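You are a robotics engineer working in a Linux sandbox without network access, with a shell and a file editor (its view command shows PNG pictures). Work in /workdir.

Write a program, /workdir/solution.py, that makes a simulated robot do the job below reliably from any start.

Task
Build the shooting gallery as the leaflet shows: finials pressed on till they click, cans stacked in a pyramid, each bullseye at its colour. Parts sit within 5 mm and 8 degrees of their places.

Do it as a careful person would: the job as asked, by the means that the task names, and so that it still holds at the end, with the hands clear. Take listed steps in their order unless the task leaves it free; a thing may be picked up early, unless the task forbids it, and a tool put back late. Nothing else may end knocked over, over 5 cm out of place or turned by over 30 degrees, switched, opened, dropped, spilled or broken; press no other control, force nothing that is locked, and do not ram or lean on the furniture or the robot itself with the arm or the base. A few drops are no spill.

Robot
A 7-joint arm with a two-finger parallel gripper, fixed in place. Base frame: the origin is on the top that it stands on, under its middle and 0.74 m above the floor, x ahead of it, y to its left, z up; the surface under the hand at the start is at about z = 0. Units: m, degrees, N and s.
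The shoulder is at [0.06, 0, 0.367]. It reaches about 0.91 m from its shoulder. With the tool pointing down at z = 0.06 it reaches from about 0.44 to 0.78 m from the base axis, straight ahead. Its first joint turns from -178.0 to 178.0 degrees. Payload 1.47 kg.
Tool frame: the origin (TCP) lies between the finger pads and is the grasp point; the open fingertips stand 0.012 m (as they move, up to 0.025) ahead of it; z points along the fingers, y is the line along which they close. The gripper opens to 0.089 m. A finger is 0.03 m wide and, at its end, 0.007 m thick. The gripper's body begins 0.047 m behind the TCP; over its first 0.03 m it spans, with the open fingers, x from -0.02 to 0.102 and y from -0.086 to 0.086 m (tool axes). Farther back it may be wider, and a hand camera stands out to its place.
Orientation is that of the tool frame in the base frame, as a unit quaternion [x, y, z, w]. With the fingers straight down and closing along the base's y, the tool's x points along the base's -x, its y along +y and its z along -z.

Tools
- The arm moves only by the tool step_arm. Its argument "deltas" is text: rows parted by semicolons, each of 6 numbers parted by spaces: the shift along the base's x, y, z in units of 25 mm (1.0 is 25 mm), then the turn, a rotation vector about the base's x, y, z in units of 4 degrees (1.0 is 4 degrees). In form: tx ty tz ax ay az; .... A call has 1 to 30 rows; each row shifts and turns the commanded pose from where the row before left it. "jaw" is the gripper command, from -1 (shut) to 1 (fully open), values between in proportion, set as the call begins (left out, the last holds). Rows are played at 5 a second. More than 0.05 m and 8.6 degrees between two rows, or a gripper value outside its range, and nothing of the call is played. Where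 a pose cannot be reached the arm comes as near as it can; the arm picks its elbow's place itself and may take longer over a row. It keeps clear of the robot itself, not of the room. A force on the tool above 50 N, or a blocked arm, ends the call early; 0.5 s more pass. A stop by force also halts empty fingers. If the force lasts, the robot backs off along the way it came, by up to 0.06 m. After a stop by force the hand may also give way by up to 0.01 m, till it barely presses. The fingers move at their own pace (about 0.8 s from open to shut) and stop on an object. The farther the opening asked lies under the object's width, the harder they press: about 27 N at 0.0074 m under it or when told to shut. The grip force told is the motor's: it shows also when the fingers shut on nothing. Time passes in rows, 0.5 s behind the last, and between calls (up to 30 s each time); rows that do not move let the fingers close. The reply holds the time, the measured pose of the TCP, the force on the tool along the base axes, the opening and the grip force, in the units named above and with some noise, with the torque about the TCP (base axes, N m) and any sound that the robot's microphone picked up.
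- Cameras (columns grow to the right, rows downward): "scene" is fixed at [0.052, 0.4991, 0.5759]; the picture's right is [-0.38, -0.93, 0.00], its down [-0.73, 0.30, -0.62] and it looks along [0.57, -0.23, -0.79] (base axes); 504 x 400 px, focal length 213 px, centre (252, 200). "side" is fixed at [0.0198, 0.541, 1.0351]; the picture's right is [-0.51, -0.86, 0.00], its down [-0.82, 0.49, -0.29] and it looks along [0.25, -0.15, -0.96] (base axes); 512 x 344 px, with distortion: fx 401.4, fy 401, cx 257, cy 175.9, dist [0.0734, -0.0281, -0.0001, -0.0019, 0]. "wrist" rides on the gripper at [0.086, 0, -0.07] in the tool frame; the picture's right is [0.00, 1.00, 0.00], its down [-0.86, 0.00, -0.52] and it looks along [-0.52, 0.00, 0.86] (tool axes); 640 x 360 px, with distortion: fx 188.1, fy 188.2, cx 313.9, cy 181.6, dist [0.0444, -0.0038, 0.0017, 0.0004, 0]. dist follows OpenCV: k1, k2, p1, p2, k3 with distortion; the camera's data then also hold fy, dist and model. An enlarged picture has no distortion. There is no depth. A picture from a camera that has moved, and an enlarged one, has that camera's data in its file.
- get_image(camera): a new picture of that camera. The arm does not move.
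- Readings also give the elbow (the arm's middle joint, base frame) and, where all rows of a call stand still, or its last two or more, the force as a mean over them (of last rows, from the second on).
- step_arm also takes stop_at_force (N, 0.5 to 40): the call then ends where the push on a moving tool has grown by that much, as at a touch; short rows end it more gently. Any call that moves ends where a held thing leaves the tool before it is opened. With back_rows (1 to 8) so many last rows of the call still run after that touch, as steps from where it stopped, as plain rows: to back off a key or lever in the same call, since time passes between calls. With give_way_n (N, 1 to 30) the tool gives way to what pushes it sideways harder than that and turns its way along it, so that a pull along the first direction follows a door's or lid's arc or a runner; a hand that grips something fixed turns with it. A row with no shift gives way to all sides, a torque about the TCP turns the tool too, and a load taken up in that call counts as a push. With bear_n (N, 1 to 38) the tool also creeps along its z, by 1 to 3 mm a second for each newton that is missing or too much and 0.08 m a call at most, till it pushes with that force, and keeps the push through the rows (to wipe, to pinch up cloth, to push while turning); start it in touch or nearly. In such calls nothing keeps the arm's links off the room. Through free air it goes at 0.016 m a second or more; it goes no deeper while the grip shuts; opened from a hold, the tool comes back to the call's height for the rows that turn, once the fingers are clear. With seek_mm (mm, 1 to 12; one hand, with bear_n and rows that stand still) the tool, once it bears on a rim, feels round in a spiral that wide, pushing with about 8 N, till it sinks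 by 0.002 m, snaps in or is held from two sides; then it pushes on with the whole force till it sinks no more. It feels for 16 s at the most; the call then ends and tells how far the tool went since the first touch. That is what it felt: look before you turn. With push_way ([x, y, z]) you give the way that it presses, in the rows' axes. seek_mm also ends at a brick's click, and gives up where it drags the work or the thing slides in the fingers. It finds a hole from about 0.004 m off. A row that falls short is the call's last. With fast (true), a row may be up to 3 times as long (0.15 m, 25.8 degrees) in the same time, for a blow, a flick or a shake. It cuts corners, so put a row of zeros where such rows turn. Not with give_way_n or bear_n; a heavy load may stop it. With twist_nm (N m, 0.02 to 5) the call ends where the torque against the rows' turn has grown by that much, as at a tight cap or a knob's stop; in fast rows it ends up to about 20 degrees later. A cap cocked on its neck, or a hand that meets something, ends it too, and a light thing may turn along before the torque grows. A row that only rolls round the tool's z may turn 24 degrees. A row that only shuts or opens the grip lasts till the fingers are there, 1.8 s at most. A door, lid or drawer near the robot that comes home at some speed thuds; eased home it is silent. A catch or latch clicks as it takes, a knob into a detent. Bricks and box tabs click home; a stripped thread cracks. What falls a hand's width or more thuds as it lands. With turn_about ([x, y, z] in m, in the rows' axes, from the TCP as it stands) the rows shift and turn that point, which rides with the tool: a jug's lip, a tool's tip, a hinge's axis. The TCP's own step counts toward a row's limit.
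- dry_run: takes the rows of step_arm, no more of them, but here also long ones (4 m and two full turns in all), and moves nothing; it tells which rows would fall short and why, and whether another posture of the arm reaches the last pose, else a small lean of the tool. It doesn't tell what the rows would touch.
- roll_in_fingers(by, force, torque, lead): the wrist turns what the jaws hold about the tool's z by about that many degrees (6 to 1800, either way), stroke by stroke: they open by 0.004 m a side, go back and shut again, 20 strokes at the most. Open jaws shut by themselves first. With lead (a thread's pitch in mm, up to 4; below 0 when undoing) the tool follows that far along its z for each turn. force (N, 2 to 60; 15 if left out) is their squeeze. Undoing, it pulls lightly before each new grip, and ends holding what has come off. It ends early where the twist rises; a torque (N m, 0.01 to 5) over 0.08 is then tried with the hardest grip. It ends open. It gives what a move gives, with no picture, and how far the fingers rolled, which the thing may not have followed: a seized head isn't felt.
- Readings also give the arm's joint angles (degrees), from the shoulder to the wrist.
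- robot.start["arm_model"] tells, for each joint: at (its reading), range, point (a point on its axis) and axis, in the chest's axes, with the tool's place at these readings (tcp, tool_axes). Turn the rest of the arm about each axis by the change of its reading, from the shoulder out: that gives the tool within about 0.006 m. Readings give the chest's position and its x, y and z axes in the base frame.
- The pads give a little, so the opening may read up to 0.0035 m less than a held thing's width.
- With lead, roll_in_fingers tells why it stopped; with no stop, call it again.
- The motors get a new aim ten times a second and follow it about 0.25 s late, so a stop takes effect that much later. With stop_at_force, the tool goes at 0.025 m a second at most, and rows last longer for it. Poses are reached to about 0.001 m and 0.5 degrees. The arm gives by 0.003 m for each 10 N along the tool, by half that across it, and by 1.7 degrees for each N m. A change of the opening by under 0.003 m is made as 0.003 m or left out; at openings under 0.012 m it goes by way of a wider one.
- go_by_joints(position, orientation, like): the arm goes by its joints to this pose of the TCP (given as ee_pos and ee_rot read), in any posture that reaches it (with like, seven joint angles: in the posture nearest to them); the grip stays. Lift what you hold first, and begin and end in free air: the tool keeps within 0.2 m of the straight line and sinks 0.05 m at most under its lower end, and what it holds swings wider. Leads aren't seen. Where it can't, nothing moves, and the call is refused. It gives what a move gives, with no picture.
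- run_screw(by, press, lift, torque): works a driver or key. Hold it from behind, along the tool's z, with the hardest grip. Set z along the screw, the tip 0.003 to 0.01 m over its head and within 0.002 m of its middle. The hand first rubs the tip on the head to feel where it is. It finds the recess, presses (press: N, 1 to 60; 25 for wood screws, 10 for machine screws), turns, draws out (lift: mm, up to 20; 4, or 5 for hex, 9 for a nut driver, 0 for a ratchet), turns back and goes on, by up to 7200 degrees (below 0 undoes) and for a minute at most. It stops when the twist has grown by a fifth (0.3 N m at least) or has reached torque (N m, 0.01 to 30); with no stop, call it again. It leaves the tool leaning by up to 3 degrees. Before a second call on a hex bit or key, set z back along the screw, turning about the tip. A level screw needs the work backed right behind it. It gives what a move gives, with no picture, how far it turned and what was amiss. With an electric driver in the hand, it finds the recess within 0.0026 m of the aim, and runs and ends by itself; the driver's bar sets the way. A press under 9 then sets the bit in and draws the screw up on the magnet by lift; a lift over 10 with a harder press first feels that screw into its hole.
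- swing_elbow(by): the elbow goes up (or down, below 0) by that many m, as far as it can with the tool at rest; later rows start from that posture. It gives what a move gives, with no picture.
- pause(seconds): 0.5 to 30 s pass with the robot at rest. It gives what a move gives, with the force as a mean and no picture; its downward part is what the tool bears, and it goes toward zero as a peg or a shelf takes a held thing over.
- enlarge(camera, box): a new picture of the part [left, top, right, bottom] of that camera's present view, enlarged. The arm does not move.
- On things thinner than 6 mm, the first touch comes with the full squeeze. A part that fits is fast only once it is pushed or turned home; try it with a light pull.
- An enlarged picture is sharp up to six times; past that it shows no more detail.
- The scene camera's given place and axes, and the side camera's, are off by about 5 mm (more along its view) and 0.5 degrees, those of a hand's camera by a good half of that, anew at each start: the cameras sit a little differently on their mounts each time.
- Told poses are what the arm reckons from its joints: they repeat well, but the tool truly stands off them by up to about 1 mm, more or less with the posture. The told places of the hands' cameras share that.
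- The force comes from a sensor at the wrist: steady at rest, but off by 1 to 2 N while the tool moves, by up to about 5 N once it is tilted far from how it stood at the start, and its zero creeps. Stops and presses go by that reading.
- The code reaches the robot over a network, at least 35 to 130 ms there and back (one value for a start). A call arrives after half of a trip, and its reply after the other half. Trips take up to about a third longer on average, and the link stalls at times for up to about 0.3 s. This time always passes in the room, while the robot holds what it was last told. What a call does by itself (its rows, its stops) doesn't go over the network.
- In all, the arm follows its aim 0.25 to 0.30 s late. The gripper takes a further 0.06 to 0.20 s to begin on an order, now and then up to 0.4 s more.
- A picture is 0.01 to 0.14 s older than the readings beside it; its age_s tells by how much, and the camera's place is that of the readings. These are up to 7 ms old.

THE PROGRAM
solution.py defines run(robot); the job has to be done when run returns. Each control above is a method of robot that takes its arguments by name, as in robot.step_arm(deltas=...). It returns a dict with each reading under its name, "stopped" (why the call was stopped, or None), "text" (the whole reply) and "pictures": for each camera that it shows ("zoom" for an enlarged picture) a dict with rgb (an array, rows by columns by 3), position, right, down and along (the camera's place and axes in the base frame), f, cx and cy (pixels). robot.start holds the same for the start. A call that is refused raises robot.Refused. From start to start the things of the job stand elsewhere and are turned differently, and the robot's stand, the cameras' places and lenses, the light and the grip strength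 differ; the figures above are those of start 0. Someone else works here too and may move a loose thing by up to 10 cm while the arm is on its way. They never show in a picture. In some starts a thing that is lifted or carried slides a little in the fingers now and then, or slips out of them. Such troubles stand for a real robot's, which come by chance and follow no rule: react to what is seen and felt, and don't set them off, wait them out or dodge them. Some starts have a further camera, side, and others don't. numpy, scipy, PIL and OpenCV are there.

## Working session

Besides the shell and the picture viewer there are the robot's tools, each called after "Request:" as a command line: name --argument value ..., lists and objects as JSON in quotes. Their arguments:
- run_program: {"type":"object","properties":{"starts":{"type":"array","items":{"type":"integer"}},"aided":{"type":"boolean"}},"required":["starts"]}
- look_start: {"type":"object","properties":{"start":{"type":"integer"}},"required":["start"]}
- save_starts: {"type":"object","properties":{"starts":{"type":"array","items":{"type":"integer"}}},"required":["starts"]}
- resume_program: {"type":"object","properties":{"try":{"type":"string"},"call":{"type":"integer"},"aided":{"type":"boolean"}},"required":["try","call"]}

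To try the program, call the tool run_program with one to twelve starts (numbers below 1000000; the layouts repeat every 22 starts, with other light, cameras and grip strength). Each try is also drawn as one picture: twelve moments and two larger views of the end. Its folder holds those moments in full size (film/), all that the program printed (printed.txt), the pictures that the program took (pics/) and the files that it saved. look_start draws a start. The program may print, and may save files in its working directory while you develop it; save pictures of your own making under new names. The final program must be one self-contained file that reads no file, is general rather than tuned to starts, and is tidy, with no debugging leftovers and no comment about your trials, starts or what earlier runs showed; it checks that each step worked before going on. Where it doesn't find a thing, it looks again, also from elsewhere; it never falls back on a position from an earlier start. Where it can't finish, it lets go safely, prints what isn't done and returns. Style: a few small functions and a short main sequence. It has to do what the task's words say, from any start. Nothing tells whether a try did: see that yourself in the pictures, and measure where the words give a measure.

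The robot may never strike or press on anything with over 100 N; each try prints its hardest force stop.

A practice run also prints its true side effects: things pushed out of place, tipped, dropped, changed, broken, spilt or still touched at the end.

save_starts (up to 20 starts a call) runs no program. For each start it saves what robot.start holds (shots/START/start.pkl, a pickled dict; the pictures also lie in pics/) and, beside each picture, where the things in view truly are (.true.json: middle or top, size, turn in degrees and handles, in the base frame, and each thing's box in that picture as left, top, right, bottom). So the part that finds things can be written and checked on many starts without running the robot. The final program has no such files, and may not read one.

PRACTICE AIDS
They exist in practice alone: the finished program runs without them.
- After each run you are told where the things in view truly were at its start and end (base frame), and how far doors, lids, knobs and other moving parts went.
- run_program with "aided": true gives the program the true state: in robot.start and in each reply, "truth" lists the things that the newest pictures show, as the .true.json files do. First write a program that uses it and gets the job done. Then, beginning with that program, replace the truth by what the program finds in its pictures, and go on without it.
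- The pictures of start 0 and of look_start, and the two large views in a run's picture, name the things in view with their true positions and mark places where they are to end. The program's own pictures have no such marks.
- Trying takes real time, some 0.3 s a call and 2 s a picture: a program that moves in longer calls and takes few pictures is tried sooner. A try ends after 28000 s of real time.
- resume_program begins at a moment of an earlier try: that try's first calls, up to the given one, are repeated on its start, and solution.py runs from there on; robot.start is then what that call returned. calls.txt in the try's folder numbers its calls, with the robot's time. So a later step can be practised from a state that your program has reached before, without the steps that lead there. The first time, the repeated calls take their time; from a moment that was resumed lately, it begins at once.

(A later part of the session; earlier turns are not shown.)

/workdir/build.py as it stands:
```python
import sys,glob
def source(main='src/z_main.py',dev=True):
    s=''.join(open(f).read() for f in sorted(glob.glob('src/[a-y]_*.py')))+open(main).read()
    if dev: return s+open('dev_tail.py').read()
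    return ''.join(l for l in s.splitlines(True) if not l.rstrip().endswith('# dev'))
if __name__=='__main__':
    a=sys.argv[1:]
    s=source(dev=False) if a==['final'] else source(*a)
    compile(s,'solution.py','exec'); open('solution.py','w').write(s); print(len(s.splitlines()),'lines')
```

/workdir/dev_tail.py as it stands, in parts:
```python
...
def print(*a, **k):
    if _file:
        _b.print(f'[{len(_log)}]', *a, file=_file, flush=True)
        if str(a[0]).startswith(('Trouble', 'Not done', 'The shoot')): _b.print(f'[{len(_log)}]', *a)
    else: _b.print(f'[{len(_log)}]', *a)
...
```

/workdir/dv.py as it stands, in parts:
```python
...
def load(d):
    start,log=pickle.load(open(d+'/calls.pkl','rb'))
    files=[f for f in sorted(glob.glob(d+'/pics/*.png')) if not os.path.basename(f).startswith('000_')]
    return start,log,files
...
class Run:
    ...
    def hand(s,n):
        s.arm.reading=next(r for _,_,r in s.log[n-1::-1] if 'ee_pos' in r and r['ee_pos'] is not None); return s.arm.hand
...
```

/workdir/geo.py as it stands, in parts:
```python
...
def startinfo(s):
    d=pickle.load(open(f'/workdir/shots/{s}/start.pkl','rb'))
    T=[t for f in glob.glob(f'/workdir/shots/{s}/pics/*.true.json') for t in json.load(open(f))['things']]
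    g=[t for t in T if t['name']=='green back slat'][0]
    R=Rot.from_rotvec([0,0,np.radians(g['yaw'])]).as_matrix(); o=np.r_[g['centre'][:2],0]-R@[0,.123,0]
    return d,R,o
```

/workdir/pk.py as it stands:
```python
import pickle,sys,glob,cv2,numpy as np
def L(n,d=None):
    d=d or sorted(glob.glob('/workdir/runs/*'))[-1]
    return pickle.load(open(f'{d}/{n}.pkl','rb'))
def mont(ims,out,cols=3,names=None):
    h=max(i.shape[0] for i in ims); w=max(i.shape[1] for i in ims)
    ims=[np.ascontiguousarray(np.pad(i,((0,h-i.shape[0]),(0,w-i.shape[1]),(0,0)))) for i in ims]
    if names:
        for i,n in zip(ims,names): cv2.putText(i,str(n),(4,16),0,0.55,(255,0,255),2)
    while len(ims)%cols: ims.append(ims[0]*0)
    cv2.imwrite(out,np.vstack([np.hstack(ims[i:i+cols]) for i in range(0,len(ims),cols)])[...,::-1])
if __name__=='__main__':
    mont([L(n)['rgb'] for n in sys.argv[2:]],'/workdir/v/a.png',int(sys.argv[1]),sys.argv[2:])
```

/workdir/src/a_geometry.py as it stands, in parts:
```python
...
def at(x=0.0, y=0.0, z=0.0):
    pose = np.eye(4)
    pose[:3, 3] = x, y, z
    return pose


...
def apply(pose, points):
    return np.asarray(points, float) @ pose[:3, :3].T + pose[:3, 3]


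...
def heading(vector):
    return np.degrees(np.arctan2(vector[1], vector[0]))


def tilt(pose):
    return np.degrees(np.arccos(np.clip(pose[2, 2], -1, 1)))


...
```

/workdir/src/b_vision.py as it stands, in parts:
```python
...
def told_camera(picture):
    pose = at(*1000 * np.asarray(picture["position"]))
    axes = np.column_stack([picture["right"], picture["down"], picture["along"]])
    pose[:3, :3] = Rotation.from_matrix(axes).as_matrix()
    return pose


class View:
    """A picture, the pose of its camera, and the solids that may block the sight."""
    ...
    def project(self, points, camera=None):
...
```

```bash
cd /workdir; cat > t14.py <<'EOF'
from dv import *
r=Run(sys.argv[1]); lo,hi=int(sys.argv[2]),int(sys.argv[3]); last=None
for n in range(lo,min(hi,len(r.log))+1):
    name,k,o=r.log[n-1]
    if 'joint angles' in o and o['joint angles'] is not None:
        q=np.array(o['joint angles']); h=r.hand(n)
        if last is None or abs(q-last).max()>float(sys.argv[4] if len(sys.argv)>4 else 15):
            print(n,name[:5],q.round(),'elbow',apply(inv(r.arm.kit),1000*np.array(o['elbow'])).round(),'hand',h[:3,3].round(),round(heading(h[:,0])),round(tilt(h))); last=q
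EOF
python3 t14.py runs/014_start9 1 270 25; python3 - <<'EOF'
import pickle,pprint
s,l=pickle.load(open('runs/014_start9/calls.pkl','rb')); pprint.pprint(s['arm_model'],width=200,compact=True); print(l[237][2]['text']); print(l[230][2]['text'])
EOF
```

```text
2 step_ [  6. -23.  -4. 143.  -2.  60.   2.] elbow [-299. -298.  647.] hand [-22.   4. 270.] 46 0
5 step_ [  16.  -10.  -27.  152.   -7.   37. -103.] elbow [-243. -260.  653.] hand [ 23. -45. 153.] 143 0
9 step_ [  3. -17.  -9. 159.  -4.  37.  -0.] elbow [-279. -277.  652.] hand [-23. -46. 154.] 43 0
13 step_ [ -8. -10.   8. 153.   2.  37. 100.] elbow [-265. -239.  654.] hand [-17.  -2. 154.] -57 0
17 step_ [ 31. -36.  10. 166.  -4.  37.  37.] elbow [-303. -371.  623.] hand [-212.   63.  211.] 51 14
18 step_ [ 49. -36.   0. 170.  -2.  26.   6.] elbow [-254. -375.  624.] hand [-282.   87.  211.] 90 20
24 step_ [ 46. -20. -32. 156.  -2.  24. -29.] elbow [-233. -303.  646.] hand [-90. 118. 211.] 90 20
27 step_ [ 20. -48. -38. 169. -17.  40. -44.] elbow [-313. -430.  584.] hand [-50. -39. 212.] 90 20
30 step_ [ 39. -27. -66. 147.  -9.  38. -64.] elbow [-227. -364.  627.] hand [ 90. -61. 211.] 90 20
33 step_ [ 106.  -14. -109.  131.    4.   32.  -53.] elbow [-163. -244.  637.] hand [ 90. 118. 211.] 90 20
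36 step_ [ 127.  -40. -133.   93.  -15.   48.  -52.] elbow [ -43. -238.  556.] hand [270. 119. 212.] 90 20
39 step_ [  98.  -31. -124.  109.   -8.   48.  -72.] elbow [ -95. -317.  591.] hand [270. -61. 211.] 90 20
42 step_ [ 94. -38. -18. 168. -38.  38.  61.] elbow [-145. -327.  617.] hand [-413.   37.  211.] 90 20
45 step_ [ 66. -57. -56. 166. -54.  45.  11.] elbow [-140. -445.  540.] hand [-144.   56.  211.] 90 20
51 step_ [112. -15. -76. 144. -22.  41.   8.] elbow [-186. -221.  643.] hand [-209.  135.  161.] 90 0
54 step_ [ 153.  -18. -120.  145.  -32.   30.   16.] elbow [-166. -167.  626.] hand [-211.  135.   89.] 90 0
60 step_ [ 86. -24. -70. 154. -36.  41.   2.] elbow [-157. -293.  630.] hand [-121.   53.  139.] 90 0
71 step_ [ 45. -36. -49. 145. -14.  68.  68.] elbow [-223. -388.  614.] hand [-51. -34. 250.] -13 14
72 step_ [  8. -50. -42. 162. -10.  51. 116.] elbow [-356. -426.  573.] hand [  -0. -101.  251.] -90 25
77 step_ [ 29.  44. -46.  90.  34.  61.  19.] elbow [-162.  -37.  543.] hand [210. 135. 161.] 0 0
83 step_ [ 45.  27. -54. 123.  31.  45.  17.] elbow [-220.  -86.  604.] hand [120.  55. 137.] 0 0
91 step_ [  8. -51. -43. 162. -11.  51. 117.] elbow [-355. -430.  571.] hand [  -0. -101.  250.] -90 25
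97 step_ [ 41.  28. -28. 135.  14.  16.  48.] elbow [-225.  -71.  595.] hand [ 19. 121.  48.] 0 10
107 step_ [ 51.  -4. -47. 145. -20.  33.  65.] elbow [-226. -228.  651.] hand [ 20.  54. 167.] 0 10
111 step_ [ 33.  25. -24. 145.  14.   6.  43.] elbow [-207.  -84.  600.] hand [20. 54. 26.] 0 10
114 step_ [ 11. -52. -45. 162. -14.  51. 119.] elbow [-348. -440.  564.] hand [   0. -101.  250.] -90 25
119 step_ [ 60. -49. -30. 158. -17.  71.  70.] elbow [-188. -424.  582.] hand [-208.  -13.  250.] 21 7
120 step_ [ 95.   6. -29. 167.  22.   3.   0.] elbow [-306. -177.  642.] hand [-335.   42.   50.] 90 5
124 step_ [ 59.  19.  10. 163.  35.  -8. -11.] elbow [-306. -108.  616.] hand [-335.   44.    8.] 90 5
130 step_ [ 61.  -3. -58. 142. -11.  36.  57.] elbow [-224. -219.  650.] hand [ 20.  54. 165.] 0 5
134 step_ [ 47.  21. -38. 143.  28.  19.  29.] elbow [-233. -101.  614.] hand [19. 54. 62.] 0 5
137 step_ [ 12. -53. -47. 162. -16.  52. 120.] elbow [-347. -446.  560.] hand [   0. -101.  251.] -90 25
142 step_ [ 51.  38. -40. 120.  42.  36.  26.] elbow [-251.  -29.  560.] hand [ 19. 161.  48.] 0 0
149 step_ [ 75.   3. -73. 139.   5.  40.  43.] elbow [-234. -195.  648.] hand [ 21.  54. 164.] 0 0
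156 step_ [ 59.  20. -54. 140.  32.  32.  24.] elbow [-251. -111.  621.] hand [21. 53. 95.] 0 0
159 step_ [ 13. -54. -47. 162. -17.  52. 121.] elbow [-346. -449.  556.] hand [  -0. -102.  250.] -90 25
165 step_ [ 92. -42. -99. 104. -40.  79.  30.] elbow [ -80. -344.  569.] hand [203. -68. 250.] 19 7
166 step_ [ 108.  -76. -114.   83.  -68.   65.  -41.] elbow [  18. -332.  406.] hand [335. -46.  39.] 90 5
175 step_ [ 80. -32. -65. 149. -44.  53.  92.] elbow [-144. -330.  616.] hand [-70.  53. 185.] 0 5
182 step_ [ 23. -64. -56. 160. -32.  58. 133.] elbow [-316. -494.  510.] hand [   1. -101.  250.] -90 25
187 step_ [ 139.  -78. -119.   63.  -56.   77.   57.] elbow [  25. -179.  394.] hand [251. 137.  41.] 0 10
195 step_ [111. -59. -82. 130. -60.  87.   3.] elbow [ -15. -299.  512.] hand [-44.  75. 189.] 101 10
204 step_ [ 97. -59. -74. 150. -60.  71.  40.] elbow [ -40. -358.  518.] hand [-124.   54.  175.] 70 0
207 step_ [ 53. -59. -61. 148. -33.  73. 104.] elbow [-183. -475.  529.] hand [-40. -52. 250.] -38 17
208 step_ [ 23. -65. -57. 160. -33.  58. 134.] elbow [-315. -497.  506.] hand [   0. -101.  250.] -90 25
213 step_ [100. -55. -73. 130. -36.  88.  62.] elbow [ -43. -336.  536.] hand [-109.   41.  250.] 34 19
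214 step_ [151. -63. -77. 119. -67.  97. -40.] elbow [ -31. -127.  502.] hand [-237.  204.  249.] 176 12
215 step_ [ 160.  -79. -104.  122.  -96.   78.  -58.] elbow [-21. -78. 401.] hand [-262.  237.   29.] -155 10
224 step_ [ 143.  -80. -101.  140.  -92.   76.   57.] elbow [  18. -155.  396.] hand [-281.  130.   37.] 90 0
234 step_ [ 175.  -87. -100.  130. -101.  120.  -11.] elbow [-73. -16. 361.] hand [-276.  130.   46.] 180 40
244 step_ [125. -95. -68. 157. -88.  92.  56.] elbow [  35. -248.  350.] hand [-270.  118.  212.] 90 20
247 step_ [101. -96. -72. 148. -86.  86.  24.] elbow [   8. -370.  344.] hand [-90. 119. 211.] 90 20
250 step_ [ 56. -98. -68. 163. -70.  83.  -5.] elbow [-160. -525.  337.] hand [-50. -40. 212.] 90 20
256 step_ [ 98. -86. -79. 124. -80.  77.  -2.] elbow [   1. -381.  385.] hand [ 90. 119. 211.] 90 20
259 step_ [112. -85. -82.  88. -77.  80. -25.] elbow [  26. -312.  389.] hand [270. 119. 211.] 90 20
262 step_ [ 85. -89. -78. 103. -74.  85. -35.] elbow [ -35. -436.  373.] hand [270. -61. 212.] 90 20
269 step_ [175. -86. -95. 129. -97. 122. -11.] elbow [-73. -16. 373.] hand [-275.  134.   76.] 178 40
{'at': [59.72, -9.34, 5.58, 125.99, 1.01, 63.31, -115.2],
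 'axis': [[0.0, 0.0, 1.0], [-0.8636, 0.5042, 0.0], [-0.0819, -0.1402, 0.9867], [-0.9078, 0.419, -0.0158], [0.3808, 0.8083, -0.4491], [-0.9046, 0.4262, -0.0001], [0.0001, 0.0, -1.0]],
 'point': [[0.06, 0.0, 0.0], [0.06, 0.0, 0.0], [0.036, -0.0411, 0.2891], [0.0576, 0.006, 0.2976], [0.2016, 0.3149, 0.2131], [0.2016, 0.3149, 0.2131], [0.234, 0.3837, 0.1161]],
 'range': [[-175.0, 175.0], [-116.0, 118.0], [-175.0, 175.0], [-3.0, 181.0], [-175.0, 175.0], [-95.0, 178.0], [-175.0, 175.0]],
 'slides': [False, False, False, False, False, False, False],
 'tcp': [0.2341, 0.3837, -0.0337],
 'tool_axes': [[-1.0, 0.0004, -0.0001], [0.0004, 1.0, 0.0], [0.0001, 0.0, -1.0]]}
t: 491.9
ee_pos: [0.3095, 0.2904, 0.079]
ee_rot: [0.355, 0.864, -0.136, 0.329]
wrist_force: [-0.1, -0.3, -0.6]
torque: [0.0, -0.04, 0.03]
opening: 0.0333
finger_force: 0.1
joint angles: [174.8, -106.6, -92.9, 129.7, -116.1, 139.1, -17.2]
elbow: [0.344, 0.027, 0.281]
joints allow a turn about the tool's z of: [190.0, -160.0]
the forearm leant on something, up to 40 N
chest position: [-0.0, 0.0001, 0.3668]
chest axes: [[1.0, 0.0, 0.0001], [0.0, 1.0, 0.0], [-0.0001, 0.0, 1.0]]
stops so far: 1
stopped in row 6: the arm was blocked (forearm on something outside); the commanded pose is now the measured one
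would fall short: row 4 (row 4: joint 1, 2 at its end (1 is at the shoulder); short by 0.002 m and 7.0 degrees; another posture of the arm reaches the last pose)
```

```bash
cd /workdir; python3 t14.py runs/014_start13 100 200 25; python3 - <<'EOF'
import pickle,pprint
s,l=pickle.load(open('runs/014_start13/calls.pkl','rb')); print(l[152][2]['text']); print(l[160][2]['text'])
s,l=pickle.load(open('runs/014_start4/calls.pkl','rb')); print(l[250][2]['text'])
EOF
```

```text
100 step_ [-55.  33.   0. 123.  24.  19. -77.] elbow [ 167. -122.  573.] hand [-20. 122.  26.] -180 10
101 step_ [-47.   5.  -4. 136.  15.  34. -63.] elbow [ 235. -229.  643.] hand [-20.  54. 166.] 180 10
109 step_ [-30. -31.  10. 157. -25.  47. -94.] elbow [ 372. -349.  634.] hand [  -1. -102.  250.] -90 25
114 step_ [-34.  22.   6.  95.  -4.  68. -10.] elbow [ 152. -204.  609.] hand [-198.  -15.  250.] 164 4
115 step_ [-21.  62.  -7.  64.  -4.  50.  68.] elbow [  24. -180.  449.] hand [-335.   44.   49.] 90 10
122 step_ [-55.   4.   6. 134.  11.  36. -54.] elbow [ 239. -231.  645.] hand [-34.  54. 181.] 176 10
130 step_ [ -39.  -32.   19.  157.  -18.   46. -100.] elbow [ 363. -373.  630.] hand [  -0. -102.  250.] -90 25
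135 step_ [-62.  20.   7. 108.  -3.  52. -54.] elbow [ 210. -158.  613.] hand [-20. 162. 193.] -180 0
150 step_ [ -38.  -32.   19.  157.  -19.   46. -100.] elbow [ 364. -372.  630.] hand [   0. -101.  250.] -90 25
155 step_ [-58. -41.  -5. 157. -10.  71. -37.] elbow [ 368. -414.  612.] hand [207. -68. 251.] 159 9
156 step_ [ -31. -108.  -81.  165.  -86.  110.   44.] elbow [ 553. -386.  272.] hand [335. -46. 121.] 90 0
165 step_ [ 115.  -47. -112.   96.  -66.   76.  110.] elbow [ 145. -102.  541.] hand [-270.  -61.  211.] 90 20
172 step_ [  71.  -39. -103.  116.  -67.   61.   90.] elbow [299. -88. 576.] hand [-90. 119. 211.] 90 20
178 step_ [ 16. -62. -52. 164. -68.  74.  99.] elbow [ 506. -180.  523.] hand [ 86. -59. 211.] 90 20
181 step_ [ 26. -56. -77. 140. -79.  67.  82.] elbow [ 474. -139.  532.] hand [ 90. 119. 211.] 90 20
184 step_ [-10. -69. -72. 150. -81.  69.  56.] elbow [ 557. -283.  476.] hand [270. 118. 212.] 90 20
192 step_ [ -31. -107.  -81.  165.  -86.  109.   44.] elbow [ 554. -387.  277.] hand [336. -46. 123.] 90 0
every row is in reach
t: 334.1
ee_pos: [0.0102, -0.243, 0.1458]
ee_rot: [0.708, -0.706, 0.001, -0.002]
wrist_force: [-0.1, -0.2, 0.1]
torque: [0.04, -0.02, 0.01]
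opening: 0.0403
finger_force: 0.1
joint angles: [-31.4, -110.1, -84.6, 165.3, -89.9, 110.7, 42.9]
elbow: [-0.2039, 0.1, 0.2711]
out of reach, approached as far as the arm can: row 1 (row 1: the arm would meet the robot's body; short by 0.035 m and 0.0 degrees)
joints allow a turn about the tool's z of: [130.0, -210.0]
chest position: [-0.0001, -0.0001, 0.3671]
chest axes: [[1.0, 0.0, 0.0], [0.0, 1.0, 0.0], [0.0, 0.0, 1.0]]
would fall short: row 3 (row 3: the arm is stretched; short by 0.022 m and 0.0 degrees; another posture of the arm reaches the last pose)
```

```bash
cd /workdir; cat > t.py <<'EOF'
from dv import *
# table ends and left wall: project kit-frame lines into scene pictures
from geo import startinfo
ims=[]
for s in (7,15,16,12):
    d,R,o=startinfo(s); kit=at(o[0]*1000,o[1]*1000,11); kit[:3,:3]=R
    p=d['pictures']['scene']; v=View(p,inv(kit)@told_camera(p)); im=cv2.resize(p['rgb'],None,fx=1.9,fy=1.9)
    for x in (-500,-600,-700):
        for a,b in (([x,-300,-11],[x,400,-11]),([x,400,-11],[x,400,400])):
            u=(v.project(np.linspace(a,b,15))*1.9).round().astype(int)
            for q in u: cv2.circle(im,tuple(q.tolist()),1,(255,0,255),-1)
    for y in (-300,-350):
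        for q in (v.project(np.linspace([-600,y,-11],[600,y,-11],25))*1.9).round().astype(int): cv2.circle(im,tuple(q.tolist()),1,(255,0,0),-1)
    for q in (v.project(apply(inv(kit),np.linspace([-105,170,100],[-105,170,900],25)))*1.9).round().astype(int): cv2.circle(im,tuple(q.tolist()),2,(0,255,0),-1)
    ims.append(im)
mont(ims,'v/a.png',2,['']*4)
EOF
python3 t.py
```

```text
(no output)
```

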